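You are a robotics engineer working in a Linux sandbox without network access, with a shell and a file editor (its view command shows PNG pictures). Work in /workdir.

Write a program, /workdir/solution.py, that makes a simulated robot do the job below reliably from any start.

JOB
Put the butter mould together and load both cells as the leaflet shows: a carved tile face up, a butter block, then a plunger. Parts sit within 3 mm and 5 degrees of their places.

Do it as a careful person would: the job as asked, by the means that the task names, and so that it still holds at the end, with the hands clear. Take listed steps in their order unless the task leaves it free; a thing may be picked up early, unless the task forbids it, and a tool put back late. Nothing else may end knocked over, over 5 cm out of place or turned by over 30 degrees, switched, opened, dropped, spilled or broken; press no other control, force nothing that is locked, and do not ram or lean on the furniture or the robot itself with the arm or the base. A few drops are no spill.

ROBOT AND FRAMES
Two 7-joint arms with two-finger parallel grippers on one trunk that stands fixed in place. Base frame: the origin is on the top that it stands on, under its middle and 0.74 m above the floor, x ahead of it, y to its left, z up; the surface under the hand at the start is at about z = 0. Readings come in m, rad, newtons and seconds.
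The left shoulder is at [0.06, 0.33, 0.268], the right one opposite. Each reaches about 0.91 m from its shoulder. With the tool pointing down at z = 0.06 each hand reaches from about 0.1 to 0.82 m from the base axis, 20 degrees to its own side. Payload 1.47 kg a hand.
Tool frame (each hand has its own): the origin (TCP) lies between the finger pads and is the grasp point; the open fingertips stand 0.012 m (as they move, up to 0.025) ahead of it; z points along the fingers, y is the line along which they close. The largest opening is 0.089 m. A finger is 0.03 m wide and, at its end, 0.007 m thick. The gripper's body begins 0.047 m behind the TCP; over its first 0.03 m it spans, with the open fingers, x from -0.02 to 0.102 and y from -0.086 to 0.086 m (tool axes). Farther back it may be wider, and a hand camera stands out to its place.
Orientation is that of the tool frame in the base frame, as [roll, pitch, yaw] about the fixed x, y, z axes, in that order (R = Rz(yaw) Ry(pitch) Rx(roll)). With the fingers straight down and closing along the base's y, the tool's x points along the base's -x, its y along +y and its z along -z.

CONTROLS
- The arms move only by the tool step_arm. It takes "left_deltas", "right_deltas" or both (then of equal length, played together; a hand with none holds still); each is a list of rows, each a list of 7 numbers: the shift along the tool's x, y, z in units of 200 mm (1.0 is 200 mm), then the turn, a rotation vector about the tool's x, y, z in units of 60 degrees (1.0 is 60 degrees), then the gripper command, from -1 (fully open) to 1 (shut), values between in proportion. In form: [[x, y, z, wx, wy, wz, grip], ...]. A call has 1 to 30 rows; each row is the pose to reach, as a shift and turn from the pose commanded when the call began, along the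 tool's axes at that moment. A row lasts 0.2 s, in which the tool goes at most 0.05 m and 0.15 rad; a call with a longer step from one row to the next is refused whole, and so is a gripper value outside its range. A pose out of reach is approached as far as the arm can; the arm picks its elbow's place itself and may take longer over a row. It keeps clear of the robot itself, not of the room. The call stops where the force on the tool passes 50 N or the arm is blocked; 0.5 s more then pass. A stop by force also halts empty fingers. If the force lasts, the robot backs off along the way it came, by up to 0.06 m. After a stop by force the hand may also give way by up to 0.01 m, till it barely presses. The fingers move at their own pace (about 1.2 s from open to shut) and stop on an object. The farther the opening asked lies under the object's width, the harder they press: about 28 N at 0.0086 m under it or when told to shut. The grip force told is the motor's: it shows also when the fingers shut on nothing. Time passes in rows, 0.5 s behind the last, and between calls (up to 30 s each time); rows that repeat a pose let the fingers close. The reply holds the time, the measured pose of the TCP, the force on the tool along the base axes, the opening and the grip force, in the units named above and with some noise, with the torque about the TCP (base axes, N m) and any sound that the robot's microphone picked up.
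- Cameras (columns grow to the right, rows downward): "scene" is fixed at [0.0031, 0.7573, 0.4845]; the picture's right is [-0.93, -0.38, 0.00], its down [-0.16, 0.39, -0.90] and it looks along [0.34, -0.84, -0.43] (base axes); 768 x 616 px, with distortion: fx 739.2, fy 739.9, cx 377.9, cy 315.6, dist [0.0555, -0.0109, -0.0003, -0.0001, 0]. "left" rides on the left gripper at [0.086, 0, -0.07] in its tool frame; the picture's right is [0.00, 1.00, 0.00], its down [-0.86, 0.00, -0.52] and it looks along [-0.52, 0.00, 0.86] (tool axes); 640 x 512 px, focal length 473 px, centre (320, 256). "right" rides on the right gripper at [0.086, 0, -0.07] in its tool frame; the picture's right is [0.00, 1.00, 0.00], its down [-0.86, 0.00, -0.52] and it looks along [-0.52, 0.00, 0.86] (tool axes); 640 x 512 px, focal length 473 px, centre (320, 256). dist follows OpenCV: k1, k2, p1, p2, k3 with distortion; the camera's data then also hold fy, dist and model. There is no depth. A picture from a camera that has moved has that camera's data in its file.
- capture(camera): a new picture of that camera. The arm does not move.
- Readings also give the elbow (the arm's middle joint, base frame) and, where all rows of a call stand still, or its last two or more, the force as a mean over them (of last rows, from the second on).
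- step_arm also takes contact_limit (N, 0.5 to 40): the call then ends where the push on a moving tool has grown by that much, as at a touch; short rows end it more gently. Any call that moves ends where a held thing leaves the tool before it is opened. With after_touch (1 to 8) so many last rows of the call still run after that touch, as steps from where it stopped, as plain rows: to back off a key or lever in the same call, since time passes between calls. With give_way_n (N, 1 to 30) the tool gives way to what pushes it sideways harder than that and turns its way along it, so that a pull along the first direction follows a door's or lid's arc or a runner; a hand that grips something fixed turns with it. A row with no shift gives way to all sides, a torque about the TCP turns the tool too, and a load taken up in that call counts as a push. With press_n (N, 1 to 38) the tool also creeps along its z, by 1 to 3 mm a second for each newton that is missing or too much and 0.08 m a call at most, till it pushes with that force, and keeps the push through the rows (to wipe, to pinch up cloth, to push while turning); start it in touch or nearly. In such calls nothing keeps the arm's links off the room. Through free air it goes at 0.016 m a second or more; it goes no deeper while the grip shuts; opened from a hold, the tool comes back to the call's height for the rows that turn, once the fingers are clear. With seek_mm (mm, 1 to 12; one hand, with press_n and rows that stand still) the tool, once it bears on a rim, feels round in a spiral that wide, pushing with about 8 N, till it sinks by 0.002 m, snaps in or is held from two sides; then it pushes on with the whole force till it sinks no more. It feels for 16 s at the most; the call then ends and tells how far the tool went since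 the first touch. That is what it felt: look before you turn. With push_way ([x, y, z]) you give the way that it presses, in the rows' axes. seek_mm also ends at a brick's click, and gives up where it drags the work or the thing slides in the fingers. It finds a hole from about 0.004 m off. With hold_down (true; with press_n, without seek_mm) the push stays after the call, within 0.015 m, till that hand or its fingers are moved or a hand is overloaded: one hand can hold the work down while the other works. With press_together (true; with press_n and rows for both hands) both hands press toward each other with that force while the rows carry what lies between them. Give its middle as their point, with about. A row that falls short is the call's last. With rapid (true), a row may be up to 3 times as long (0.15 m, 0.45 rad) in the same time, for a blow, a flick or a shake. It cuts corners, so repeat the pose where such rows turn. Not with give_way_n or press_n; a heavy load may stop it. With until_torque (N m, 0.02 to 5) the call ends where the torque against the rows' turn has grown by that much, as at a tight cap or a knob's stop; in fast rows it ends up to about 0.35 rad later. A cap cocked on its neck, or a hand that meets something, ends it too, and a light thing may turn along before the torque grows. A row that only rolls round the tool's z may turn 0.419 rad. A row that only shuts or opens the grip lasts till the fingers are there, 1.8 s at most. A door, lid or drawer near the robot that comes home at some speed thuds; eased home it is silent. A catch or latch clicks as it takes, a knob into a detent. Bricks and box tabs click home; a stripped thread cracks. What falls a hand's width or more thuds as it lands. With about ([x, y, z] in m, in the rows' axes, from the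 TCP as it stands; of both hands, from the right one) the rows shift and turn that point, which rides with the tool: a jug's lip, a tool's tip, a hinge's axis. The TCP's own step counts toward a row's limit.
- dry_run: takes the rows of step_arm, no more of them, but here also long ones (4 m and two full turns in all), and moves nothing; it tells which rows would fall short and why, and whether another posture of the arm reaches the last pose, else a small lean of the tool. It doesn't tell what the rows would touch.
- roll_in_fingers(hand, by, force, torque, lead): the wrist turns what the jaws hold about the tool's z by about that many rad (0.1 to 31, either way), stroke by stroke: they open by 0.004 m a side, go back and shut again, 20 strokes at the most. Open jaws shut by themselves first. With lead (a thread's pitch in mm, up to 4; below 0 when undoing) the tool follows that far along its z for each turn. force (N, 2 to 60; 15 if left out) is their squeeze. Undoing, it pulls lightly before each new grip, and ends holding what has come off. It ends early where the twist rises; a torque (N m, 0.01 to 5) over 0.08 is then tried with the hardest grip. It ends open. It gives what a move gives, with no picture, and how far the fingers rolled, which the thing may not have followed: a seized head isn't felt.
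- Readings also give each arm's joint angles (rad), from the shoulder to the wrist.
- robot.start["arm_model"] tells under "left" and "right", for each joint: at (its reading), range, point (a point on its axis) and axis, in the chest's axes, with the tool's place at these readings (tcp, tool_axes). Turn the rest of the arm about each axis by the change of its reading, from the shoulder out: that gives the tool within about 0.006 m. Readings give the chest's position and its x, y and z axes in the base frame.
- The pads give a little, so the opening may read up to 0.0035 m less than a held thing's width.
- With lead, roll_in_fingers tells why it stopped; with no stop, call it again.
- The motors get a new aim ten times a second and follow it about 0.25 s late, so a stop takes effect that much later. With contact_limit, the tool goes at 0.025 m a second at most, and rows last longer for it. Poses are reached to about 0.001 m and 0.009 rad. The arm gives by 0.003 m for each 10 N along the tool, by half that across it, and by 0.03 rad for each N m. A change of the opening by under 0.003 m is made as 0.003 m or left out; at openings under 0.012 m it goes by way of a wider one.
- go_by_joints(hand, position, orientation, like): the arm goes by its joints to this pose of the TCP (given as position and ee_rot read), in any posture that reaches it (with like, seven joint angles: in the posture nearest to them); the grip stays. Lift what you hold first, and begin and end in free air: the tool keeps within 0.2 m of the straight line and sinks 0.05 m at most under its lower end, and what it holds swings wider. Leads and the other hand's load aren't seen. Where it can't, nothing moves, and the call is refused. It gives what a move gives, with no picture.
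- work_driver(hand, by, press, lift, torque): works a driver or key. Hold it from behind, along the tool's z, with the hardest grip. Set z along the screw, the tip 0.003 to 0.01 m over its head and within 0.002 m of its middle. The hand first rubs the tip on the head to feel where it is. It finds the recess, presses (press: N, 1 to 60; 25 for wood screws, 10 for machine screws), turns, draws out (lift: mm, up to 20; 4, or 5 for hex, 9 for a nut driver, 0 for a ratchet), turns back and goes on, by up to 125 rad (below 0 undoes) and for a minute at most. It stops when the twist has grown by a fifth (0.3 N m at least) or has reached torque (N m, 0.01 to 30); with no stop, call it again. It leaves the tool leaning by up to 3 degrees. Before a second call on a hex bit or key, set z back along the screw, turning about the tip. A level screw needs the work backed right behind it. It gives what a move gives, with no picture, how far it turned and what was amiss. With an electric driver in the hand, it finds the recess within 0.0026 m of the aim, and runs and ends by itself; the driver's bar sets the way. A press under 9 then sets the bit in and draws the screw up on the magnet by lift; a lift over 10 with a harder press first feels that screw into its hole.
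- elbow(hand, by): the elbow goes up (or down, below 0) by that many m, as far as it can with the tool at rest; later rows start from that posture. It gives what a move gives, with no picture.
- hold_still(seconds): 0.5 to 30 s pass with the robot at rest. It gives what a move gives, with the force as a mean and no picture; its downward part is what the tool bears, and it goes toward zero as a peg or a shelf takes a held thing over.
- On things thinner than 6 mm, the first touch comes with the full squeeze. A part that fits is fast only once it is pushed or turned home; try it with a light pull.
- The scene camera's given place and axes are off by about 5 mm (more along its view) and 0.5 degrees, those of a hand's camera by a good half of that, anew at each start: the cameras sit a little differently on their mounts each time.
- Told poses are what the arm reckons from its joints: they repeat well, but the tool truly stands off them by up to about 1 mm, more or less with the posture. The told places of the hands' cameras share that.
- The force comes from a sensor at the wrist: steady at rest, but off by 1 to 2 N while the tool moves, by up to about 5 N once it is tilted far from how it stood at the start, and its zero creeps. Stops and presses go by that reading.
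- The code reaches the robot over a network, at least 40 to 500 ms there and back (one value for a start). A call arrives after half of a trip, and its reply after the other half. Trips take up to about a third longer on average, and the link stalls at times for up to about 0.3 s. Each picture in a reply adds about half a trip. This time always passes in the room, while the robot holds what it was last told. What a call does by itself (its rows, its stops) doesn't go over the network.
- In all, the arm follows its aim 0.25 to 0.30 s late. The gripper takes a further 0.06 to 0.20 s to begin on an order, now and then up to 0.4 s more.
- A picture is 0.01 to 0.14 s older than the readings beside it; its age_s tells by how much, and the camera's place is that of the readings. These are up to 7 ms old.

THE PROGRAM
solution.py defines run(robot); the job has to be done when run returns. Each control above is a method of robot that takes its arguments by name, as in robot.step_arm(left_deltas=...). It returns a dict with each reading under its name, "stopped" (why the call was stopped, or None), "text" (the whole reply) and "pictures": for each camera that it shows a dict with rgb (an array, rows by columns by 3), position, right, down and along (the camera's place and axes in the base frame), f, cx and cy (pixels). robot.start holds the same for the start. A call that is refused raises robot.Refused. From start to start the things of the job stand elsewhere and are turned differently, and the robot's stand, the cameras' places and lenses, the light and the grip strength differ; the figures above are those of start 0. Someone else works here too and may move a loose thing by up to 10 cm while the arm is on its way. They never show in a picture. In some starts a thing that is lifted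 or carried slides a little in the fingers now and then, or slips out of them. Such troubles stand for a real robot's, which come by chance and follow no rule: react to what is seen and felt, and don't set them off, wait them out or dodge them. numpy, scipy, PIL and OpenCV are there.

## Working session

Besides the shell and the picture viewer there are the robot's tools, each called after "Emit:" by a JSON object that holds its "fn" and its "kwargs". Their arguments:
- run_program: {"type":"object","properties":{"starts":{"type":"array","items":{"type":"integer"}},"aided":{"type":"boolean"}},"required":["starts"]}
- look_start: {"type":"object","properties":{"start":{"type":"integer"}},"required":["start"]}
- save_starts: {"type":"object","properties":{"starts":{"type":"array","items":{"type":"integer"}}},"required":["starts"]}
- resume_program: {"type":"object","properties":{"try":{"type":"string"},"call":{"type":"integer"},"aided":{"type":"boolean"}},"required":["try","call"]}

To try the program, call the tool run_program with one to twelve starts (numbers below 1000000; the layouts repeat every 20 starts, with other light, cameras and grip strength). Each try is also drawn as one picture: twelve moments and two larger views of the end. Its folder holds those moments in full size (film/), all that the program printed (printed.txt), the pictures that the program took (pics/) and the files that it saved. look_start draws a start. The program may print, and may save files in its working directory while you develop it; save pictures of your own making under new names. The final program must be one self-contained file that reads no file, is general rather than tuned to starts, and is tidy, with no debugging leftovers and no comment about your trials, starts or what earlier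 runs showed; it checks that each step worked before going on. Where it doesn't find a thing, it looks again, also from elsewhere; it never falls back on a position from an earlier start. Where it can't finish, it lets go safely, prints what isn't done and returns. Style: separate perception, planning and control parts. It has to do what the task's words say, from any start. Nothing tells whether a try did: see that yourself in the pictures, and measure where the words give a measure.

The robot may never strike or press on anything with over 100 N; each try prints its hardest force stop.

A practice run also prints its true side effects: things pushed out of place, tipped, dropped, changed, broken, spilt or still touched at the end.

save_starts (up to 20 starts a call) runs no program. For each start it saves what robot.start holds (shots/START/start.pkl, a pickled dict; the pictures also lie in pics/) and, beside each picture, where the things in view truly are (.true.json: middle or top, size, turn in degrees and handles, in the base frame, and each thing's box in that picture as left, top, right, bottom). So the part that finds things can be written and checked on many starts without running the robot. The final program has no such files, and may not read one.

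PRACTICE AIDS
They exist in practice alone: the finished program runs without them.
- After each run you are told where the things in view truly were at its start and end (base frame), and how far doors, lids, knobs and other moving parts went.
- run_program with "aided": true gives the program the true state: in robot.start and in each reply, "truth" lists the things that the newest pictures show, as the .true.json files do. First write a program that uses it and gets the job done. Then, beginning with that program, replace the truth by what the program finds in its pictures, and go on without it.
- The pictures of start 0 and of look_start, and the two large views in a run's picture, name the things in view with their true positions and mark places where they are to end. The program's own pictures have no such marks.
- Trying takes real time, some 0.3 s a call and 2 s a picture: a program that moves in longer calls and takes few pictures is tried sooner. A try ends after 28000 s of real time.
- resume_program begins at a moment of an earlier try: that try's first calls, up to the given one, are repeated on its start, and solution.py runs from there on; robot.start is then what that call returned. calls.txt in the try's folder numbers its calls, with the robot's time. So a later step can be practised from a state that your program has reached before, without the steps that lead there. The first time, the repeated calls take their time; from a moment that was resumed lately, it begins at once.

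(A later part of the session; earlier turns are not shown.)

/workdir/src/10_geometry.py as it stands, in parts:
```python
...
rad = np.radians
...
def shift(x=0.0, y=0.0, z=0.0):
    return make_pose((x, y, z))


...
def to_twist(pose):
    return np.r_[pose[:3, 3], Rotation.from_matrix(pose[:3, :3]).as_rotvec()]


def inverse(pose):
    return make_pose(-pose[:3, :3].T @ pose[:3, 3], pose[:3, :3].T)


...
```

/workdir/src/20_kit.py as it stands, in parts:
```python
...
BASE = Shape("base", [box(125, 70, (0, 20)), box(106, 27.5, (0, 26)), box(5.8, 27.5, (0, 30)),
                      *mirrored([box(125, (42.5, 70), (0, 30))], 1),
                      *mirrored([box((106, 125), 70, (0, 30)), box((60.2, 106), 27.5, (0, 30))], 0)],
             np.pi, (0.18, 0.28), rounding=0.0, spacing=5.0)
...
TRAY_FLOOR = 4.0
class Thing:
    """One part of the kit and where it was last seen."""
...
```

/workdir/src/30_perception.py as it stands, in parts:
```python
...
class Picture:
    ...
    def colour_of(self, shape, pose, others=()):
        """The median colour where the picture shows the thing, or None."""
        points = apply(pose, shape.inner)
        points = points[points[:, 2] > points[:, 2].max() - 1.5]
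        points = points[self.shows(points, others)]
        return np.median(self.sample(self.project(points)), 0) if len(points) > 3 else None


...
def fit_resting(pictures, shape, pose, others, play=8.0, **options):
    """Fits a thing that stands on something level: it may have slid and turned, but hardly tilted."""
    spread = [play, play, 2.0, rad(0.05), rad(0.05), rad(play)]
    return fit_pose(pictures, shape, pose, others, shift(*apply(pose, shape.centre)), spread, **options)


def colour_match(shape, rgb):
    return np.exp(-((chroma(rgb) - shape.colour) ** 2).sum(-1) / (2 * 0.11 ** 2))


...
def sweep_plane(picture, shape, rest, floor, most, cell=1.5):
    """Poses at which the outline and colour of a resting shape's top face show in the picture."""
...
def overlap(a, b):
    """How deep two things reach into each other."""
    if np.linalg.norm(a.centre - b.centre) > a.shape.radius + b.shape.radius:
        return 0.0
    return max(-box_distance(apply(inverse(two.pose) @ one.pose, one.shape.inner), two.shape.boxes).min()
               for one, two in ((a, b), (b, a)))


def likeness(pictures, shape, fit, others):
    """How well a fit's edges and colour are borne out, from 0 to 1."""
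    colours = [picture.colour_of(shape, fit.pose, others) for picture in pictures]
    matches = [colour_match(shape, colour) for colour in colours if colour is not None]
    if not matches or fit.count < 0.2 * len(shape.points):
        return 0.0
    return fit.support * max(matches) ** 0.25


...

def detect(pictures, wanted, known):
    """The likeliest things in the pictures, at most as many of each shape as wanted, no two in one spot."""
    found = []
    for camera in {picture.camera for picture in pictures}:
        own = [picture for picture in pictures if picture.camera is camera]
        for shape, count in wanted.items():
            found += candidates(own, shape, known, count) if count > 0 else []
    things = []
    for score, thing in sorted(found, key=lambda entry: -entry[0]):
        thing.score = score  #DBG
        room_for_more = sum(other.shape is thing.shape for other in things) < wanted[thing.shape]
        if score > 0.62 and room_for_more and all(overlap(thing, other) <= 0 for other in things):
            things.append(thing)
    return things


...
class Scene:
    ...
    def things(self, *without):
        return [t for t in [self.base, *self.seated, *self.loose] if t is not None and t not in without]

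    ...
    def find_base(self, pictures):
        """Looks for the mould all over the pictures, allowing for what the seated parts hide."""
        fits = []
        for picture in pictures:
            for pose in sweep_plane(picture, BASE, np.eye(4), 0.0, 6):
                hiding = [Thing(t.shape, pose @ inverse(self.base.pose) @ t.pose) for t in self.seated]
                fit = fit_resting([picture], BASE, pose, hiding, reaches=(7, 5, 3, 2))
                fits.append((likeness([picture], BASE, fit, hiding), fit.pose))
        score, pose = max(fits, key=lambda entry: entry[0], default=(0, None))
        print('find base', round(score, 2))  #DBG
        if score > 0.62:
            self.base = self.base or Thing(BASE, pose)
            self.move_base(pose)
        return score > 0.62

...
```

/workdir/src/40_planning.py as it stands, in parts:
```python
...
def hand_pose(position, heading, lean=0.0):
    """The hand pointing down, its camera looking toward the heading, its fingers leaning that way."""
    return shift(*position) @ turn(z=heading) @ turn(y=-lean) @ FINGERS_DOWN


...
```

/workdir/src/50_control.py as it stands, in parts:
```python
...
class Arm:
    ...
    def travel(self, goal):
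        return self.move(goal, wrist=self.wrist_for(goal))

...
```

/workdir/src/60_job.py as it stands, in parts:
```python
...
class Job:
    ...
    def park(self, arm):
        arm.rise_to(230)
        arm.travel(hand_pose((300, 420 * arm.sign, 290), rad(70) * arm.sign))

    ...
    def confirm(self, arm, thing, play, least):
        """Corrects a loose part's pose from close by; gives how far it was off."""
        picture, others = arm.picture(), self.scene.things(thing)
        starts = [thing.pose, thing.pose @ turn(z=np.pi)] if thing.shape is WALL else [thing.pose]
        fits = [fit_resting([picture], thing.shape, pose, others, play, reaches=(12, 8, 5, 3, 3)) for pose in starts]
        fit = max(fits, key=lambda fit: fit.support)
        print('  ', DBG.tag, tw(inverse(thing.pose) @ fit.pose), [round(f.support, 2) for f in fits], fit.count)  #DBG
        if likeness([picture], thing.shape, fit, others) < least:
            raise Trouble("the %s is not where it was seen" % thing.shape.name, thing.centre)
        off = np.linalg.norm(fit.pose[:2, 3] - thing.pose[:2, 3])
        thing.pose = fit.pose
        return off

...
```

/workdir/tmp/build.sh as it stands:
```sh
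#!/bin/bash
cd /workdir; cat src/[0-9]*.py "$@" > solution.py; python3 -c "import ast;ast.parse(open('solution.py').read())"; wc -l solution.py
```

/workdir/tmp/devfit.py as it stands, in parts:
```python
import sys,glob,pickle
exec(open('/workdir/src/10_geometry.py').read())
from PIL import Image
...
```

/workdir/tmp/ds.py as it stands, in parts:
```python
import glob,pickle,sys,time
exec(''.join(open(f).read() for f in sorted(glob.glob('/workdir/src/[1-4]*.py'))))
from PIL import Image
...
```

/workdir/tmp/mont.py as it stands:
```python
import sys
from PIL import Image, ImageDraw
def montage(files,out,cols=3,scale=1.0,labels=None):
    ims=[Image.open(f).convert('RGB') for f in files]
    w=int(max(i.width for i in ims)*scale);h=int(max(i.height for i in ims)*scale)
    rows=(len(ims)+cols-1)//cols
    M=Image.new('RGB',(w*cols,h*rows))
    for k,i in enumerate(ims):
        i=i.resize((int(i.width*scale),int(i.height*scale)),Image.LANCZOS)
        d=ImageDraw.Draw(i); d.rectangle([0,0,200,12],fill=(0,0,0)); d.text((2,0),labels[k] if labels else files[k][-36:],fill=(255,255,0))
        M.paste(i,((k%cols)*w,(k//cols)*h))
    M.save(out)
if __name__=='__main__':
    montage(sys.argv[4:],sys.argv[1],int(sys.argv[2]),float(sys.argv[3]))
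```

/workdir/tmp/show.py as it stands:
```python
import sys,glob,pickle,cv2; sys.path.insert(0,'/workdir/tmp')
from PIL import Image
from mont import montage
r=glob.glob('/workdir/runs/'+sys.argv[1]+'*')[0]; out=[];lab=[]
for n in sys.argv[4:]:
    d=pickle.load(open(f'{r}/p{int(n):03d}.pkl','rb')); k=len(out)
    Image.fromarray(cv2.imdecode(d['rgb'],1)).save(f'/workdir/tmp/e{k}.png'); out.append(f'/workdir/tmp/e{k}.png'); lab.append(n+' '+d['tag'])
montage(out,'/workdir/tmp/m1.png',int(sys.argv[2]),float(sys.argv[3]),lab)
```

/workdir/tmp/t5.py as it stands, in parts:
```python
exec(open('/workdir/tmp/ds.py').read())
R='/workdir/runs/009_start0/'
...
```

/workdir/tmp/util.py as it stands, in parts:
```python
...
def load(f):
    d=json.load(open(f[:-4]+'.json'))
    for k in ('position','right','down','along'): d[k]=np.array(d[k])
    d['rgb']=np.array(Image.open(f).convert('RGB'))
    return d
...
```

Emit:
{"fn": "run_program", "kwargs": {"starts": [0], "aided": true}}

```text
start 0: the program ran to its end; ended at 265 s after 140 calls; force stops 0; side effects: none; picture: runs/011_start0/film.png
truly, at the start (base frame, m): mould base middle [0.394, -0.105, 0.015], turned 12.0 degrees; long mould wall middle [0.403, 0.256, 0.042], turned -68.0 degrees; long mould wall middle [0.357, 0.237, 0.042], turned 112.0 degrees; cross board middle [0.272, 0.192, 0.041], turned -68.0 degrees; cross board middle [0.291, 0.146, 0.041], turned -68.0 degrees; cross board middle [0.31, 0.1, 0.041], turned -68.0 degrees; mould yoke middle [0.237, 0.302, 0.022], turned -68.0 degrees; mould yoke middle [0.257, 0.251, 0.022], turned -68.0 degrees; carved tile middle [0.418, -0.284, 0.012], turned -88.0 degrees; butter block middle [0.415, -0.379, 0.024], turned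 -95.0 degrees; butter plunger middle [0.412, -0.474, 0.03], turned -92.0 degrees; carved tile middle [0.308, -0.28, 0.012], turned -97.0 degrees; butter block middle [0.267, -0.382, 0.024], turned 76.0 degrees; butter plunger middle [0.302, -0.47, 0.03], turned -87.0 degrees; mould leaflet middle [0.658, -0.083, 0.133], turned -88.0 degrees; print tray middle [0.359, -0.377, 0.006], turned -92.0 degrees
truly, at the end (base frame, m): mould base middle [0.394, -0.105, 0.015], turned 12.0 degrees; long mould wall middle [0.403, 0.256, 0.042], turned -68.0 degrees; long mould wall middle [0.357, 0.237, 0.042], turned 112.0 degrees; cross board middle [0.272, 0.192, 0.041], turned -68.0 degrees; cross board middle [0.291, 0.146, 0.041], turned -68.0 degrees; cross board middle [0.31, 0.1, 0.041], turned -68.0 degrees; mould yoke middle [0.237, 0.302, 0.022], turned -68.0 degrees; mould yoke middle [0.257, 0.251, 0.022], turned -68.0 degrees; carved tile middle [0.361, -0.112, 0.034], turned -168.0 degrees; butter block middle [0.415, -0.379, 0.024], turned -95.0 degrees; butter plunger middle [0.412, -0.474, 0.03], turned -92.0 degrees; carved tile middle [0.427, -0.098, 0.034], turned -168.0 degrees; butter block middle [0.267, -0.382, 0.024], turned 76.0 degrees; butter plunger middle [0.302, -0.47, 0.03], turned -87.0 degrees; wall tray middle [0.324, 0.224, 0.006], turned -68.0 degrees; print tray middle [0.359, -0.377, 0.006], turned -92.0 degrees
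72, 2], 0.69)]
long wall at 199.3 picture 31
   hover [-0.01 -0.04  0.39 -0.   -0.    0.05] [0.9, 0.69] 119
   down [ 0.07 -0.12  0.11 -0.   -0.   -0.06] [0.89, 0.63] 72
Trying again: the long wall is not where it was seen
loose [('oard', [272, 192, 5], 0.93), ('oard', [309, 98, 1], 0.93), ('wall', [403, 255, 3], 0.92), ('wall', [357, 237, 3], 0.89), ('oard', [291, 145, 2], 0.86), ('yoke', [257, 251, 4], 0.86), ('yoke', [230, 299, 3], 0.77), ('lock', [414, -380, 1], 0.81), ('lock', [267, -384, 1], 0.79), ('nger', [413, -475, 2], 0.71), ('nger', [303, -472, 2], 0.69)]
long wall at 213.2 picture 34
   hover [ 0.21 -0.02  0.1  -0.   -0.    0.08] [0.92, 0.69] 119
   down [-0.2  -0.06  0.27  0.   -0.   -0.08] [0.9, 0.63] 73
Trying again: the long wall is not where it was seen
loose [('oard', [273, 192, 5], 0.94), ('oard', [310, 98, 1], 0.94), ('wall', [403, 255, 3], 0.92), ('yoke', [257, 251, 3], 0.92), ('oard', [291, 145, 2], 0.89), ('wall', [357, 237, 3], 0.85), ('yoke', [231, 299, 3], 0.78), ('lock', [414, -380, 1], 0.81), ('lock', [267, -384, 1], 0.79), ('nger', [413, -475, 2], 0.71), ('nger', [303, -472, 2], 0.69)]
long wall at 227.2 picture 37
   hover [ 0.13  0.15  0.44 -0.   -0.    0.06] [0.92, 0.69] 119
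   down [ 0.05 -0.01  0.14  0.   -0.   -0.05] [0.92, 0.65] 72
Trying again: the long wall is not where it was seen
loose [('oard', [272, 192, 5], 0.96), ('wall', [403, 255, 3], 0.91), ('oard', [309, 98, 1], 0.91), ('yoke', [257, 250, 4], 0.9), ('wall', [357, 237, 3], 0.88), ('oard', [291, 145, 3], 0.87), ('yoke', [234, 301, 3], 0.8), ('lock', [414, -380, 1], 0.81), ('lock', [267, -384, 1], 0.79), ('nger', [413, -475, 2], 0.71), ('nger', [303, -472, 2], 0.69)]
long wall at 241.3 picture 40
   hover [ 0.39 -0.04  0.44  0.   -0.    0.03] [0.92, 0.69] 119
   down [-0.01 -0.23  0.18  0.   -0.   -0.06] [0.9, 0.63] 73
Trying again: the long wall is not where it was seen
loose [('oard', [272, 192, 5], 0.95), ('oard', [309, 98, 1], 0.94), ('yoke', [257, 251, 3], 0.92), ('wall', [403, 255, 2], 0.9), ('yoke', [237, 302, 3], 0.88), ('wall', [357, 237, 3], 0.88), ('oard', [291, 145, 4], 0.8), ('lock', [414, -380, 1], 0.81), ('lock', [267, -384, 1], 0.79), ('nger', [413, -475, 2], 0.71), ('nger', [303, -472, 2], 0.69)]
long wall at 255.5 picture 43
   hover [ 0.17 -0.18  0.54  0.    0.    0.05] [0.94, 0.7] 119
   down [ 0.01 -0.18 -0.03  0.   -0.   -0.1 ] [0.91, 0.67] 72
Trying again: the long wall is not where it was seen
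not done: the long wall could not be fitted
```

```bash
cd /workdir; head -30 runs/011_start0/printed.txt | cut -c1-420
```

```text
find base 0.98
calibrated [ 0.51 -1.71 -2.09 -0.19  0.13 -0.62] 0.99 [ 394.1 -106.2   -0.3]
calibrated [-0.75  0.41  4.76 -0.11 -0.02 -0.02] 0.98 [ 393.8 -105.8   -0.4]
loose [('oard', [310, 99, 3], 1.0), ('oard', [291, 146, 3], 0.97), ('oard', [272, 192, 4], 0.91), ('wall', [356, 237, 3], 0.89), ('yoke', [257, 251, 2], 0.88), ('wall', [403, 255, 3], 0.87), ('yoke', [237, 302, 2], 0.82), ('lock', [414, -380, 1], 0.81), ('lock', [267, -384, 1], 0.79), ('tile', [308, -282, 3], 0.78), ('nger', [413, -475, 2], 0.71), ('tile', [419, -285, 4], 0.7), ('nger', [303, -472, 2], 0.69)]
carved tile at 48.3 picture 14
   hover [-1.4   0.23 -0.9  -0.    0.   -0.33] [0.93] 58
   down [ 0.19 -0.04 -0.01  0.    0.    0.08] [0.79] 58
   shut 52.4 26.5 [0.3 0.  0.4] [-0.59  0.27 -0.82  0.09  0.23  0.2 ]
   held firm [ 0.81 -0.09 -0.54  0.01  0.03 -0.26] 0.74 55
   held slid [ 0.93 -0.05 -0.8   0.03  0.43 -0.4 ] 0.81 55
   base [0.48 0.15 0.06 0.   0.04 0.33] 0.95 152
   settled 0 0.45
   stopped: stopped in row 3 (right hand): the force on the tool changed by as much as  [ 360.5 -112.9   55.4] [ 0.1 -0.2  0.6] 52.4
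   down to [ 0.14 -0.06  0.15  0.11 -0.02 -0.08] True [ 0.1 -0.2  0.6] [0.02, 0.02, 0.01]
   base [-0.13 -0.19  0.06  0.01  0.02  0.  ] 0.96 193
   check [ 0.23 -0.38 -0.02 -0.3   0.53 -0.2 ] 0.92 60 0.5 0.6
carved tile at 109.5 picture 18
   hover [ 1.14  0.86  0.64 -0.    0.    1.17] [1.0] 58
   down [-0.   -0.05  0.24  0.    0.   -0.16] [0.97] 58
   shut 52.4 25.5 [0.4 0.1 0.8] [ 0.2   0.13 -0.09  0.09 -0.17 -0.15]
   held firm [ 0.67 -0.1  -0.5   0.    0.01 -0.09] 0.66 53
   held slid [ 0.82 -0.06 -0.74  0.   -0.09 -0.21] 0.75 53
   base [ 0.08 -0.38 -0.34  0.    0.   -0.01] 0.98 116
   settled 3 0.78
   stopped: stopped in row 4 (right hand): the force on the tool changed by as much as  [427.  -99.1  54.6] [ 0.4 -0.2  0.8] 52.4
   down to [0.89 0.31 0.38 0.02 0.05 0.14] True [ 0.4 -0.2  0.8] [0.03, 0.07, 0.01]
   base [ 0.19 -0.17  0.01  0.    0.03  0.  ] 0.95 227
   check [0.48 0.12 0.29 0.43 0.53 0.05] 0.95 58 0.6 0.7
long wall at 76.1 picture 22
   hover [ 0.11 -0.27  0.48  0.   -0.   -0.12] [0.95, 0.7] 119
```

```bash
cd /workdir; cat > tmp/sub.py <<'E'
def sub(f,a,b):
    f='/workdir/src/'+{'g':'10_geometry','k':'20_kit','p':'30_perception','l':'40_planning','c':'50_control','j':'60_job'}[f]+'.py'
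    s=open(f).read(); assert s.count(a)==1,(f,a,s.count(a)); open(f,'w').write(s.replace(a,b))
def between(f,a,b,new):
    f='/workdir/src/'+{'g':'10_geometry','k':'20_kit','p':'30_perception','l':'40_planning','c':'50_control','j':'60_job'}[f]+'.py'
    s=open(f).read(); assert s.count(a)==1,(a,s.count(a)); i=s.index(a); j=s.index(b,i+1) if b else len(s); open(f,'w').write(s[:i]+new+s[j:])
E
python3 - <<'E'
import sys; sys.path.insert(0,'/workdir/tmp')
from sub import *
between('p','def likeness(','def detect(','''def likeness(picture, shape, fit, others):
    """How well a fit's edges and colour are borne out, from 0 to 1."""
    colour = picture.colour_of(shape, fit.pose, others)
    return fit.support * (0.8 if colour is None else colour_match(shape, colour) ** 0.25)


def candidates(pictures, shape, known, count, rest=np.eye(4), floor=TRAY_FLOOR / 2):
    """Things of a shape that one camera's pictures may show apart from the known things, with their likeness."""
    found = []
    for picture in pictures:
        for pose in sweep_plane(picture, shape, rest, floor, 2 * count + 2):
            if any(overlap(Thing(shape, pose), other) > 1.5 for other in known):
                continue
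            fit = fit_resting([picture], shape, pose, known, reaches=(7, 5, 3, 2))
            if fit.count < 0.2 * len(shape.points) or likeness(picture, shape, fit, known) < 0.5:
                continue
            fits = [fit if other is picture else fit_resting([other], shape, fit.pose, known, 2, reaches=(4, 2, 2))
                    for other in pictures]
            scores = [likeness(other, shape, each, known) for other, each in zip(pictures, fits)]
            found.append((np.average(scores, weights=[each.count for each in fits]), Thing(shape, fit.pose)))
    return found


''')
sub('p','likeness([picture], BASE','likeness(picture, BASE')
sub('p','''                fits.append((likeness(picture, BASE, fit, hiding), fit.pose))''','''                if fit.count > 0.15 * len(BASE.points):
                    fits.append((likeness(picture, BASE, fit, hiding), fit.pose))''')
sub('j','likeness([picture], thing','likeness(picture, thing')
E
cat > tmp/dbg.py <<'E'


import pickle, time, builtins, traceback
np.set_printoptions(suppress=True, linewidth=200)
_log = open('log.txt', 'w')
def print(*a):
    builtins.print(*a, file=_log, flush=True)
    t = ' '.join(map(str, a))
    if t[:1].isupper() or t.startswith(('not done', 'short')): builtins.print(t[:160])
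def tw(pose):
    return (to_twist(pose) * [1, 1, 1, 57.3, 57.3, 57.3]).round(2)
class _Dbg:
    n = 0; t0 = time.time(); tag = ''; save = True; job = None
    def picture(self, arm, data):
        d = dict(data['pictures'][arm.side]); d['side'] = arm.side; d['opening'] = arm.opening; d['truth'] = data.get('truth'); d['tag'] = self.tag
        d['told_mount'] = arm.camera.told_mount; d['mount'] = arm.camera.mount; d['clock'] = arm.reading['clock']
        j = self.job
        if j is not None:
            d['things'] = [(t.shape.name, t.pose, t in j.scene.seated) for t in j.scene.things()]
            d['load'] = j.load and (j.load.shape.name, j.load.in_hand)
        self.n += 1
        if self.save:
            d['rgb'] = cv2.imencode('.png', d['rgb'])[1]
            pickle.dump(d, open(f'p{self.n:03d}.pkl', 'wb'))
    def lost(self, load):
        self.tag = 'lost'; load.arm.picture()
DBG = _Dbg()
_init = Job.__init__
def _new(self, robot):
    _init(self, robot); DBG.job = self
Job.__init__ = _new
_run = run
def run(robot):
    _run(robot)
    builtins.print('pictures', DBG.n, 'real', round(time.time() - DBG.t0))
E
tmp/build.sh tmp/dbg.py
```

```text
1177 solution.py
```

Emit:
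{"fn": "run_program", "kwargs": {"starts": [0], "aided": true}}

```text
start 0: the program ran to its end; ended at 657 s after 354 calls; force stops 0; side effects: none; picture: runs/012_start0/film.png
truly, at the start (base frame, m): mould base middle [0.394, -0.105, 0.015], turned 12.0 degrees; long mould wall middle [0.403, 0.256, 0.042], turned -68.0 degrees; long mould wall middle [0.357, 0.237, 0.042], turned 112.0 degrees; cross board middle [0.272, 0.192, 0.041], turned -68.0 degrees; cross board middle [0.291, 0.146, 0.041], turned -68.0 degrees; cross board middle [0.31, 0.1, 0.041], turned -68.0 degrees; mould yoke middle [0.237, 0.302, 0.022], turned -68.0 degrees; mould yoke middle [0.257, 0.251, 0.022], turned -68.0 degrees; carved tile middle [0.418, -0.284, 0.012], turned -88.0 degrees; butter block middle [0.415, -0.379, 0.024], turned -95.0 degrees; butter plunger middle [0.412, -0.474, 0.03], turned -92.0 degrees; carved tile middle [0.308, -0.28, 0.012], turned -97.0 degrees; butter block middle [0.267, -0.382, 0.024], turned 76.0 degrees; butter plunger middle [0.302, -0.47, 0.03], turned -87.0 degrees; mould leaflet middle [0.658, -0.083, 0.133], turned -88.0 degrees; print tray middle [0.359, -0.377, 0.006], turned -92.0 degrees
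truly, at the end (base frame, m): mould base middle [0.394, -0.105, 0.015], turned 12.0 degrees; long mould wall middle [0.386, -0.071, 0.058], turned -168.0 degrees; long mould wall middle [0.4, -0.14, 0.058], turned 12.0 degrees; cross board middle [0.328, -0.119, 0.067], turned 12.0 degrees; mould yoke middle [0.236, 0.302, 0.022], turned -68.0 degrees; mould yoke middle [0.308, -0.123, 0.086], turned 12.0 degrees; butter block middle [0.415, -0.379, 0.024], turned -95.0 degrees; butter plunger middle [0.412, -0.474, 0.03], turned -92.0 degrees; butter block middle [0.267, -0.382, 0.024], turned 76.0 degrees; butter plunger middle [0.302, -0.47, 0.03], turned -87.0 degrees; wall tray middle [0.324, 0.224, 0.006], turned -68.0 degrees; print tray middle [0.359, -0.377, 0.006], turned -92.0 degrees
03 -48.62   0.     0.     0.  ] [-2.63, 1.176, 2.684, 3.119, -0.457, 1.197, 0.887]
short left [235. 301.  68.] [  1.72  -0.75 -37.22   0.     0.     0.  ] [-2.705, 1.127, 2.747, 3.15, -0.4, 1.121, 0.827]
Trying again: the fingers did not close on the yoke
short left [235. 301.  85.] [  1.85  -0.86 -18.54  -0.    -0.    -0.  ] [-2.723, 1.117, 2.758, 3.156, -0.387, 1.105, 0.813]
short left [235. 301.  85.] [  1.85  -0.86 -18.54  -0.    -0.    -0.  ] [-2.723, 1.117, 2.758, 3.156, -0.387, 1.105, 0.813]
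short left [235. 301.  68.] [  2.2   -0.93 -50.34  -0.    -0.    -0.  ] [-2.62, 1.182, 2.672, 3.114, -0.466, 1.206, 0.895]
short left [235. 301.  68.] [  1.35  -0.41 -38.64  -0.    -0.    -0.  ] [-2.697, 1.134, 2.738, 3.147, -0.405, 1.129, 0.834]
Trying again: the fingers did not close on the yoke
short left [235. 301.  85.] [  1.89  -0.39 -16.72   0.     0.     0.  ] [-2.73, 1.108, 2.775, 3.161, -0.375, 1.091, 0.805]
short left [235. 301.  85.] [  1.89  -0.39 -16.72   0.     0.     0.  ] [-2.73, 1.108, 2.775, 3.161, -0.375, 1.091, 0.805]
short left [235. 301.  68.] [  1.72  -0.24 -48.62   0.     0.     0.  ] [-2.632, 1.176, 2.69, 3.121, -0.452, 1.194, 0.887]
short left [235. 301.  68.] [  1.48  -0.45 -36.62   0.     0.     0.  ] [-2.71, 1.124, 2.756, 3.154, -0.393, 1.114, 0.824]
Trying again: the fingers did not close on the yoke
short left [235. 301.  85.] [  1.56  -0.72 -17.61   0.     0.    -0.  ] [-2.726, 1.115, 2.766, 3.159, -0.382, 1.098, 0.81]
short left [235. 301.  85.] [  1.56  -0.72 -17.61   0.     0.    -0.  ] [-2.726, 1.115, 2.766, 3.159, -0.382, 1.098, 0.81]
short left [235. 301.  68.] [  1.63  -0.91 -49.11   0.     0.    -0.  ] [-2.627, 1.182, 2.681, 3.119, -0.461, 1.201, 0.892]
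short left [235. 301.  68.] [  1.16  -0.56 -34.31   0.     0.    -0.  ] [-2.724, 1.115, 2.766, 3.159, -0.382, 1.098, 0.812]
Trying again: the fingers did not close on the yoke
short left [235. 301.  85.] [  2.28  -0.73 -16.84  -0.    -0.     0.  ] [-2.735, 1.107, 2.766, 3.157, -0.375, 1.091, 0.796]
short left [235. 301.  85.] [  2.28  -0.73 -16.84  -0.    -0.     0.  ] [-2.735, 1.107, 2.766, 3.157, -0.375, 1.091, 0.796]
short left [235. 301.  68.] [  2.28  -0.73 -48.44  -0.    -0.     0.  ] [-2.634, 1.173, 2.679, 3.119, -0.454, 1.192, 0.88]
short left [235. 301.  68.] [  1.04  -0.58 -35.94  -0.    -0.     0.  ] [-2.709, 1.126, 2.742, 3.154, -0.398, 1.115, 0.82]
Trying again: the fingers did not close on the yoke
not done: the yoke could not be fitted
pictures 72 real 1750
```

```bash
cd /workdir; grep -v '^loose' runs/012_start0/log.txt | sed -n '25,135p' | sed 's/stopped: stopped in row//; s/the force on the tool changed by as much as//' | cut -c1-170; python3 - <<'E'
import pickle,json
s=pickle.load(open('/workdir/shots/0/start.pkl','rb'))
for k,v in s['arm_model'].items():
    print(k); print(json.dumps(v) if k in('left',) else '')
E
```

```text
   down to [ 0.43 -0.13  0.36 -0.1  -0.01  0.09] True [0.3 0.2 0.9] [0.02, 0.03, 0.0]
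   base [ 0.06  0.05  0.09  0.01  0.02 -0.01] 0.95 226
   check [-0.17 -0.39  0.35  0.03  0.41 -0.1 ] 0.94 60 0.5 0.4
long wall at 73.9 picture 22
   hover [-0.05  0.37  1.28 -0.   -0.   -0.02] [0.9, 0.69] 119
   down [ 0.06 -0.18  0.1  -0.   -0.   -0.09] [0.92, 0.63] 72
   shut 13.9 27.9 [ 0.5 -0.1  0.2] [ 0.13  0.23  0.56 -0.1   0.12 -0.34]
   held firm [-0.11 -0.25  0.15  0.04 -0.07 -0.09] 1.0 54
   held slid [-0.28 -0.27  0.08  0.09 -0.57 -0.06] 1.0 55
   base [-0.5   0.58  1.37  0.   -0.02 -0.03] 0.99 121
   settled 0 0.83
    7 (left hand):  w [ 400.  -140.2  102.1] [ 0.7 -0.1 -1.1] 13.9
   down to [-0.39  0.24  8.75  0.31  0.18  0.01] True [ 0.7 -0.1 -1.1] [0.0, 0.06, 0.01]
   held firm [-0.08 -0.11 -0.09  0.01 -0.06  0.03] 1.0 54
   held slid [-0.19 -0.12 -0.15 -0.   -0.39  0.06] 1.0 55
   base [ 0.09  0.11  0.13  0.   -0.02  0.01] 0.99 122
   settled 3 0.85
    10 (left hand):   [ 399.8 -140.    93.4] [1.1 0.1 0.6] 13.9
   down to [ 0.02 -0.22  0.02 -0.06 -0.27 -0.03] True [1.1 0.1 0.6] [0.01, 0.06, 0.01]
   base [ 0.62 -0.17 -0.39 -0.01  0.01  0.01] 0.97 139
   check [-1.27 -0.01  0.08  0.17 -0.08 -0.06] 1.0 120 1.3 0.2
long wall at 194.8 picture 27
   hover [-0.14 -0.61  0.76 -0.   -0.    0.03] [0.77, 0.63] 119
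   down [ 0.07 -0.09  0.46 -0.    0.   -0.01] [0.86, 0.54] 72
   shut 13.9 28.0 [0.7 0.6 0.4] [-0.05 -0.51 -0.07 -0.04 -0.11 -0.07]
   held firm [-0.14 -0.25  1.    0.01 -0.03 -0.11] 0.61 54
   held slid [-0.2  -0.46  4.49 -0.02 -0.41  0.  ] 0.99 57
   base [-0.58  0.19 -0.11 -0.   -0.   -0.03] 1.0 54
   settled 6 1.03
    10 (left hand):   [386.4 -70.8  98.4] [ 0.8 -0.2 -1.5] 13.9
   down to [-0.54 -0.05  0.42  0.09  0.32 -0.06] True [ 0.8 -0.2 -1.5] [-0.07, 0.08, -0.05]
   base [ 0.51 -0.32 -0.11 -0.   -0.   -0.08] 0.96 57
   check [ 0.89 -0.21  0.23  0.18  0.02  0.12] 0.99 122 1.0 0.2
cross board at 246.6 picture 31
   hover [ 1.02  0.42  1.35 -0.01 -0.   -0.07] [0.97] 68
   down [-0.12 -0.07  0.18 -0.    0.   -0.09] [1.0] 66
   shut 10.0 27.9 [0.5 0.1 0.3] [-0.18 -0.19 -0.22 -0.1   0.    0.1 ]
   held firm [ 0.35 -0.3   0.04  0.    0.02 -0.09] 0.69 48
   held slid [ 1.49 -0.34 10.57 -0.02  0.59 -0.07] 0.96 50
   base [-0.4  -0.1   0.27 -0.   -0.    0.1 ] 0.87 130
   wall [ -1.1  -35.17  20.02   0.26  -0.05  -0.06] 0.9 155
   wall [  -0.71   35.25   20.02    0.06    0.23 -179.98] 0.94 199
   settled 1 0.79
    7 (left hand):  w [ 393.1 -105.9  118.1] [1.5 0.4 1.1] 10.0
   down to [-0.87 -0.5   0.84  0.21  0.03 -0.31] True [1.5 0.4 1.1] [-0.02, 0.01, 0.04]
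   base [-0.07 -0.02 -0.01 -0.   -0.    0.02] 0.88 51
   check [-0.36  0.32  0.55 -0.23 -0.21 -0.02] 0.97 38 1.7 0.5
cross board at 285.0 picture 35
   hover [ 0.58 -0.9   1.02 -0.   -0.    0.07] [0.99] 68
   down [-0.52  0.32 -0.33 -0.01 -0.   -0.02] [0.98] 66
   shut 10.0 27.8 [ 0.5 -0.2  0.2] [-0.41 -0.15 -0.27 -0.04 -0.11 -0.05]
   held firm [-0.38 -0.27 -0.19  0.   -0.02 -0.1 ] 0.69 46
   held slid [ 1.15 -0.45 -3.04 -0.02 -1.   -0.04] 0.82 48
   base [-0.1   0.01  0.54 -0.    0.    0.06] 0.91 60
   wall [ -1.08 -34.99  20.05   0.19  -0.06  -0.07] 0.9 103
   wall [  -0.61   35.39   20.03    0.1     0.08 -179.94] 0.85 126
   settled 0 0.56
    7 (left hand):  w [ 327.6 -117.7  106.1] [1.9 0.4 1.2] 10.0
   down to [ 0.11 -0.39  1.87  0.09  0.04  0.14] True [1.9 0.4 1.2] [0.0, 0.05, 0.06]
   held firm [ 0.05  0.03 -0.02  0.    0.02 -0.01] 0.83 48
   held slid [-0.01  0.03  0.2   0.01  0.19 -0.03] 0.84 48
   base [ 0.37  0.06  0.62  0.    0.   -0.24] 0.83 78
   wall [ -1.08 -34.83  19.93   0.36  -0.08   0.15] 0.86 102
   wall [  -1.41   35.61   19.76    0.14    0.61 -179.81] 0.83 121
   settled 1 1.03
    7 (left hand):  w [ 327.6 -117.7  105.8] [0.  0.4 0.6] 10.0
   down to [ 0.12 -0.45  0.96  0.09  0.01  0.16] True [0.  0.4 0.6] [-0.02, 0.03, 0.0]
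   base [-0.59  0.13 -1.4  -0.   -0.    0.2 ] 0.89 105
   check [-0.04  0.26  0.96  0.11 -0.1   0.08] 0.96 38 1.9 0.4
cross board at 339.1 picture 40
   hover [ 0.85  0.07  0.17 -0.    0.    0.44] [0.94] 68
   down [-0.1   0.05  0.09 -0.    0.   -0.02] [0.98] 66
   shut 10.0 28.4 [-0.3  0.1  0.1] [ 0.37  0.08 -0.2  -0.09 -0.   -0.19]
   held firm [ 0.14 -0.39 -0.02  0.01 -0.09 -0.11] 0.99 46
   held slid [ 1.71 -0.41 -2.45  0.   -0.92 -0.09] 0.95 48
   base [ 0.35  0.24 -0.19  0.   -0.   -0.06] 0.91 79
   wall [ -1.17 -34.93  20.04   0.15  -0.11  -0.03] 0.97 103
   wall [  -1.22   35.63   20.08    0.1     0.19 -179.93] 0.88 96
   settled 3 0.77
    8 (left hand):  w [456.9 -91.7 106.2] [1.3 0.3 1.2] 10.0
   down to [ 1.13 -1.07  0.02 -0.35 -0.07  0.08] True [1.3 0.3 1.2] [-0.01, -0.01, 0.02]
   base [-0.13  0.12  0.45 -0.    0.   -0.06] 0.91 87
   check [-0.24  0.04  1.29 -0.13  0.04  0.15] 0.95 38 1.9 0.2
yoke at 384.1 picture 44
   hover [ 0.1   0.28 -0.01  0.   -0.    0.23] [1.0] 76
   down [ 0.08 -0.35 -0.53  0.   -0.    0.02] [0.99] 72
   shut 16.0 25.6 [-0.2 -0.2  0.1] [-0.61  0.66 -1.27 -0.2   0.01 -0.06]
   held firm [ 0.06 -0.5   1.04 -0.01  0.08  0.13] 0.86 57
   held slid [ 0.15 -0.53  1.87 -0.02 -0.81  0.12] 0.89 57
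   base [ 0.36 -0.45  1.12  0.    0.    0.05] 0.95 88
   wall [ -1.08 -35.    19.83   0.34  -0.13   0.04] 0.92 60
   wall [  -1.6    35.5    20.      0.12    1.16 -179.92] 0.69 61
   settled 1 0.89
    6 (left hand):  w [ 307.  -123.5  121.8] [1.4 0.5 0.8] 16.0
   down to [ 0.07 -0.5   1.72  0.01  0.1  -0.31] True [1.4 0.5 0.8] [0.01, -0.01, -0.06]
   held firm [-0.05 -0.05  0.11 -0.01 -0.05  0.07] 0.88 58
   held slid [ 0.12 -0.05  0.82 -0.01 -0.94  0.04] 0.89 58
   base [-0.25 -0.19  0.54  0.    0.   -0.  ] 0.93 90
   wall [ -1.11 -35.01  19.74   0.37  -0.15   0.1 ] 0.92 60
   wall [  -1.98   35.36   19.92    0.15    1.9  -179.81] 0.66 62
   settled 1 0.94
    7 (left hand):  w [ 307.  -124.   121.7] [2.5 0.9 0.4] 16.0
   down to [ 0.36 -1.13  0.97 -0.21  0.04 -0.33] True [2.5 0.9 0.4] [0.02, -0.02, -0.1]
   base [-0.09  0.04 -0.24  0.    0.   -0.02] 0.84 58
   check [ 0.91 -1.24 -0.04 -0.58 -0.47  0.05] 0.8 82 0.7 1.0
yoke at 437.4 picture 49
   hover [-1.03 -0.21 -0.56  0.    0.   -0.26] [0.92] 76
short left [235. 301.  85.] [  0.68   0.02 -18.13   0.    -0.    -0.  ] [-2.716, 1.114, 2.759, 3.154, -0.384, 1.105, 0.82]
short left [235. 301.  85.] [  0.68   0.02 -18.13   0.    -0.    -0.  ] [-2.716, 1.114, 2.759, 3.154, -0.384, 1.105, 0.82]
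   down [ 0.16 -0.01  0.05  0.    0.   -0.03] [0.92] 76
   shut 6.0 0.1 [0.5 0.2 0.5] [  0.52   0.   -50.08   0.09  -0.23  -0.25]
left
{"at": [0.22654, 0.20316, 0.40579, 1.73381, -0.08535, 1.22156, -2.48797], "range": [[-3.05433, 3.05433], [-2.02458, 2.05949], [-3.05433, 3.05433], [-0.05236, 3.15905], [-3.05433, 3.05433], [-1.65806, 3.10669], [-3.05433, 3.05433]], "point": [[0.06, 0.33, 0.0], [0.06, 0.33, 0.0], [0.1176, 0.3167, 0.287], [0.159, 0.2859, 0.2773], [0.4394, 0.0793, 0.2328], [0.4394, 0.0793, 0.2328], [0.4998, 0.033, 0.1358]], "axis": [[0.0, 0.0, -1.0], [0.2246, 0.9744, 0.0], [-0.1966, 0.0453, -0.9794], [0.5831, 0.8085, -0.0796], [-0.7459, 0.5717, 0.3418], [0.6085, 0.7936, 0.0005], [-0.0007, -0.0001, 1.0]], "slides": [false, false, false, false, false, false, false], "tcp": [0.4999, 0.0331, -0.014], "tool_axes": [[-1.0, 0.0005, -0.0007], [0.0005, 1.0, 0.0001], [0.0007, 0.0001, -1.0]]}
right
```

View /workdir/runs/012_start0/film.png

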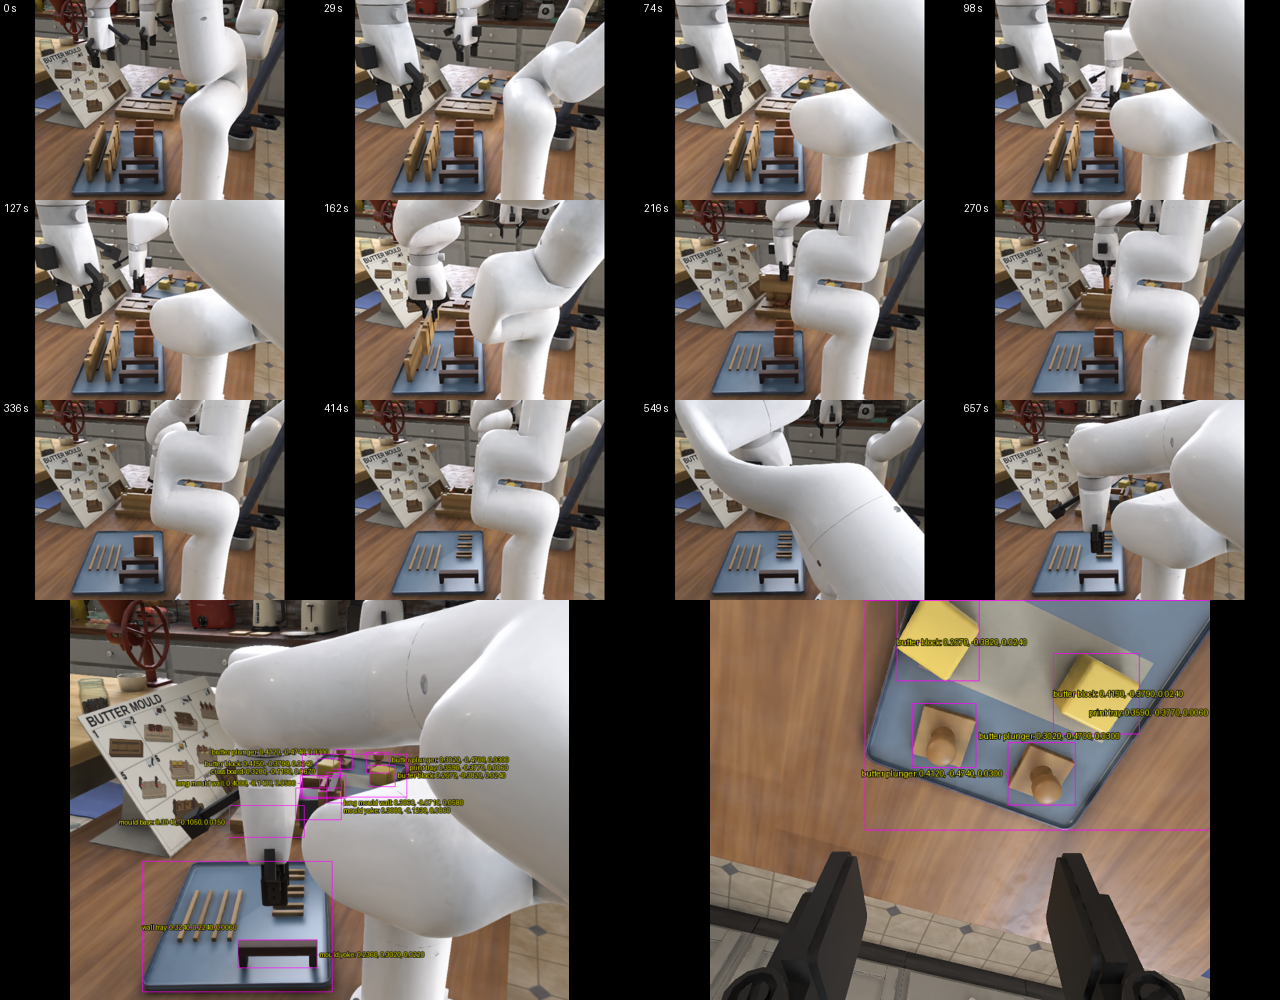

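```bash
cd /workdir; python3 - <<'E'
import json,glob,numpy as np
for s in range(20):
    T={}
    for f in glob.glob(f'shots/{s}/pics/*.true.json'):
        d=json.load(open(f)); d=d if isinstance(d,list) else d.get('things',d)
        for t in d:
            if 'centre' in t: T[t['name'],tuple(t['centre'])]=t
    out=[]
    for (n,c),t in T.items():
        if 'tray' in n or 'leaflet' in n: continue
        p=np.array(c[:2])*1000; own=np.array([60,330 if n in('long mould wall','cross board','mould yoke') else -330])
        r=np.linalg.norm(p-own); ro=np.linalg.norm(p-own*[1,-1])
        if n=='mould base': out.append(f'BASE {p.round()} L{ro:.0f} R{r:.0f}')
        elif r<240: out.append(f"{n.split()[-1]} r{r:.0f} other{ro:.0f} rel{(t['yaw']+90-np.degrees(np.arctan2(*(p-own)[::-1]))+90)%180-90:.0f}")
    print(s,len(T),' | '.join(out))
E
python3 tmp/show.py 012 3 1.0 47 48 49 33 34 35
```

```text
0 16 BASE [ 394. -105.] L548 R403 | yoke r179 other656 rel31 | yoke r212 other613 rel44 | block r213 other741 rel0
1 16 BASE [328.  44.] L392 R460 | board r183 other668 rel16 | board r202 other624 rel30 | board r231 other581 rel41 | yoke r194 other776 rel-19 | yoke r183 other726 rel-3 | tile r221 other530 rel12 | block r157 other647 rel-52 | plunger r184 other728 rel16
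2 16 BASE [368. -63.] L499 R408
3 16 BASE [330. -80.] L491 R368 | yoke r236 other677 rel10 | tile r233 other675 rel-5
4 16 BASE [356. -52.] L483 R406 | board r218 other610 rel29 | yoke r198 other718 rel-3 | yoke r203 other667 rel13 | tile r194 other650 rel-16 | block r198 other742 rel21
5 16 BASE [265.  98.] L310 R475 | board r163 other720 rel-21 | board r153 other670 rel-3 | board r159 other621 rel15 | yoke r236 other835 rel-47 | yoke r199 other780 rel-37 | block r199 other568 rel-73 | plunger r187 other682 rel6
6 16 BASE [323.  37.] L394 R452 | board r213 other714 rel-8 | board r213 other666 rel6 | board r223 other618 rel18 | yoke r236 other774 rel-22 | block r207 other647 rel82
7 16 BASE [266. -41.] L424 R355 | board r183 other623 rel36 | board r216 other582 rel47 | yoke r156 other727 rel-2 | yoke r163 other679 rel17 | tile r184 other618 rel-35 | block r179 other713 rel-54 | plunger r216 other786 rel38
8 16 BASE [377.  34.] L434 R483 | block r236 other650 rel-12 | plunger r230 other737 rel13
9 15 BASE [322.  31.] L398 R446 | board r163 other671 rel9 | board r178 other625 rel25 | board r205 other579 rel38 | yoke r190 other782 rel-28 | yoke r172 other731 rel-12 | tile r225 other590 rel-35
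10 16 BASE [289.  68.] L348 R459 | board r212 other735 rel-12 | board r207 other687 rel1 | board r214 other639 rel15 | yoke r238 other794 rel-26 | block r211 other603 rel-20 | plunger r194 other695 rel8
11 16 BASE [224.  73.] L305 R435 | wall r227 other729 rel-7 | board r131 other693 rel-7 | board r134 other644 rel14 | board r154 other596 rel33 | yoke r192 other808 rel-44 | yoke r159 other754 rel-29 | block r154 other578 rel39 | plunger r140 other667 rel-1
12 16 BASE [360. -79.] L507 R391 | board r196 other580 rel34 | board r228 other533 rel45 | yoke r170 other692 rel-2 | yoke r178 other640 rel16 | tile r187 other654 rel-12 | block r199 other747 rel25
13 16 BASE [363. -74.] L505 R397 | board r239 other602 rel35 | yoke r207 other707 rel6 | yoke r218 other658 rel20 | tile r229 other670 rel-10
14 16 BASE [359. -68.] L498 R398 | board r236 other626 rel6 | tile r239 other656 rel79 | block r175 other794 rel-87
15 16 BASE [406. -79.] L536 R427 | tile r172 other769 rel-41 | block r239 other748 rel-72
16 16 BASE [ 311. -145.] L537 R312 | block r197 other830 rel-3
17 16 BASE [353. -64.] L491 R396 | yoke r225 other706 rel8 | yoke r238 other658 rel21 | block r167 other790 rel1
18 16 BASE [347. -72.] L494 R386 | yoke r239 other746 rel-9 | yoke r237 other695 rel5 | tile r224 other667 rel-8 | block r238 other759 rel24
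19 16 BASE [ 402. -120.] L565 R401 | yoke r227 other634 rel30
```

View /workdir/tmp/m1.png

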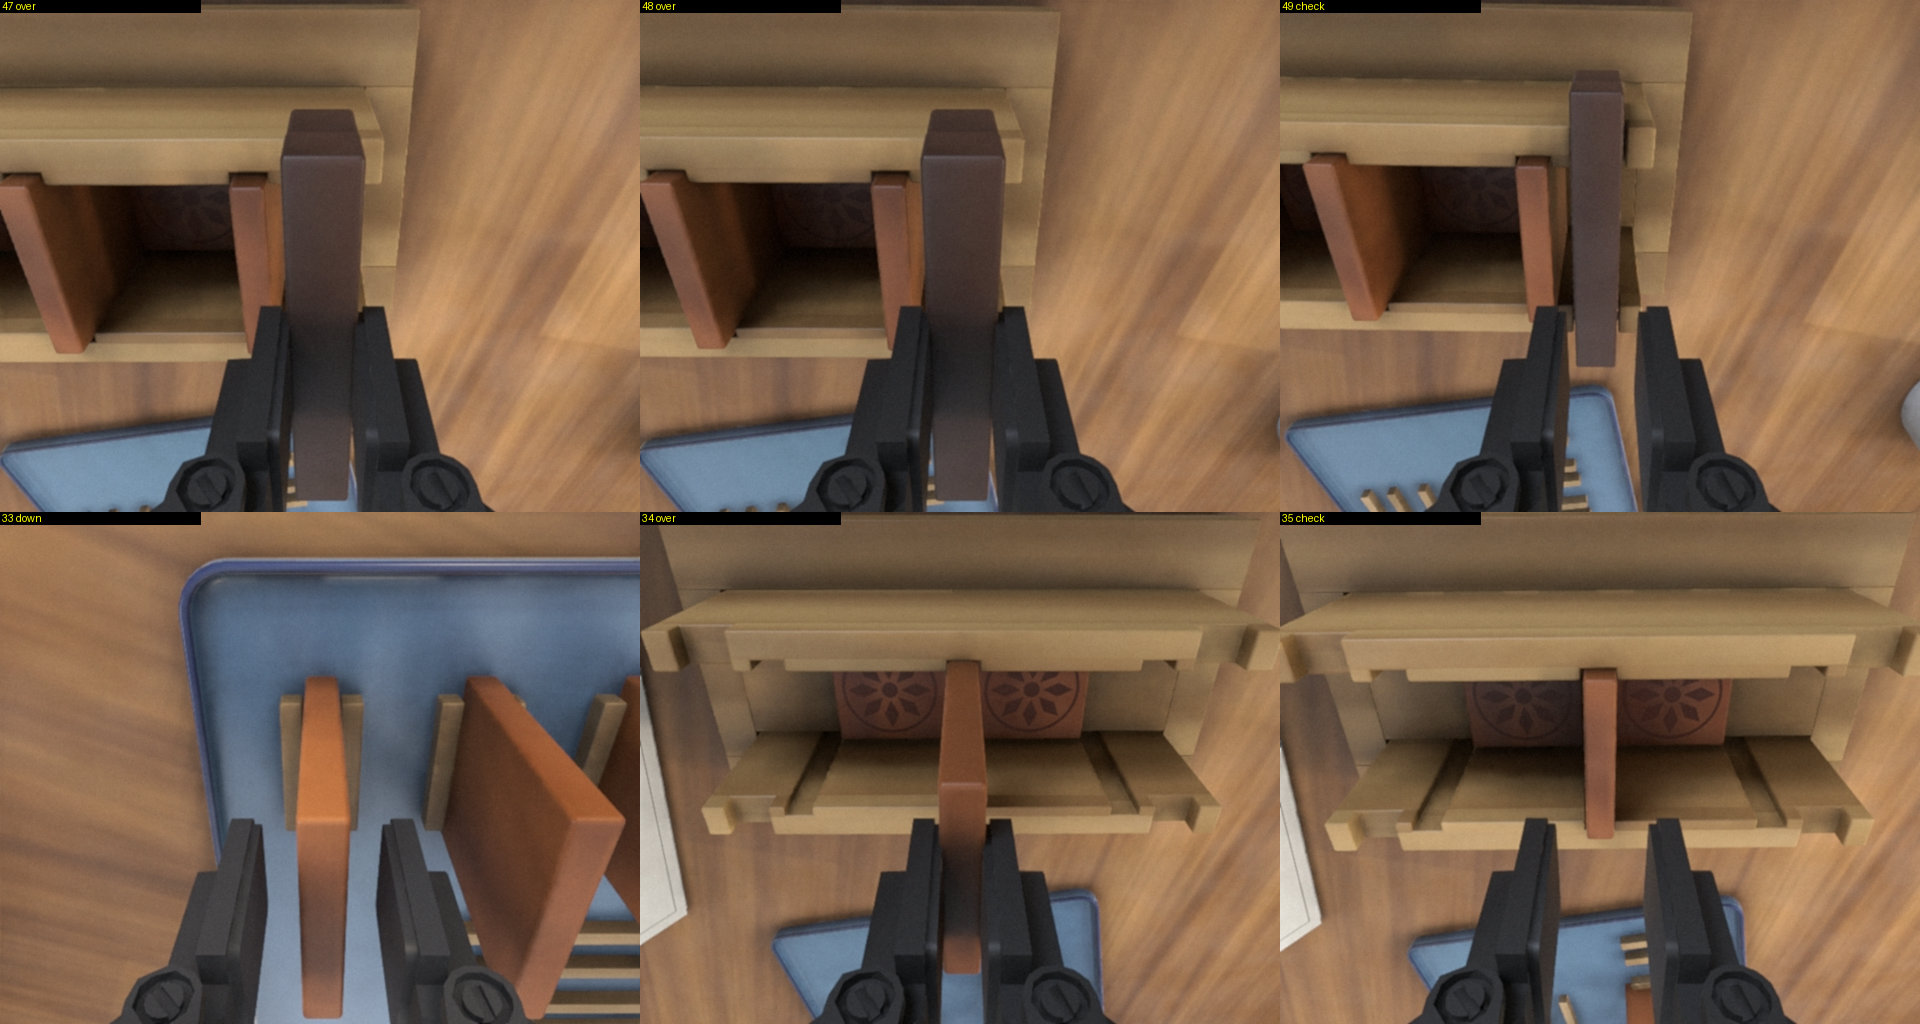

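```bash
cd /workdir; python3 - <<'E'
import os,glob,pickle
fs=sorted(glob.glob('runs/012_start0/p0*.pkl')); t0=os.path.getmtime(fs[0])
print([(i+1,round(os.path.getmtime(f)-t0),round(pickle.load(open(f,'rb'))['clock'])) for i,f in enumerate(fs)][::4])
E
cat > tmp/x_reach.py <<'E'


def run(robot):
    job = Job(robot); arm = job.arms['left']
    job.park(job.arms['right'])
    arm.travel(hand_pose((350, 250, 180), rad(170)))
    print('Joints', arm.reading['left_joint angles'])
    first = True
    for r in (130, 150, 170, 190, 210):
        for z in (35, 80):
            for rel in (0, 45):
                out = []
                for lean in (0, 8, 15, 22):
                    az = rad(-10); pos = np.r_[arm.shoulder + r * np.array([np.cos(az), np.sin(az)]), z]
                    g = hand_pose(pos, az + np.pi - rad(rel), rad(lean))
                    poses = [shift(z=160 - z) @ g, shift(z=40) @ g, g]
                    rows = [[*(t[:3] / 200).tolist(), *(t[3:] / rad(60)).tolist(), 0.0] for t in (to_twist(inverse(arm.aim) @ p) for p in poses)]
                    t0 = time.time()
                    d = robot.dry_run(left_deltas=rows)
                    if first: print('Keys', list(d)); first = False
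                    print(r, z, rel, lean, round(time.time() - t0, 1), d['text'].replace('\n', ' / '))
E
tmp/build.sh tmp/dbg.py tmp/x_reach.py
```

```text
[(1, 0, 4), (5, 38, 20), (9, 84, 39), (13, 134, 60), (17, 243, 96), (21, 354, 130), (25, 489, 168), (29, 674, 206), (33, 834, 256), (37, 929, 296), (41, 1067, 345), (45, 1217, 391), (49, 1355, 437), (53, 1423, 473), (57, 1489, 505), (61, 1565, 549), (65, 1619, 586), (69, 1682, 618)]
1198 solution.py
```

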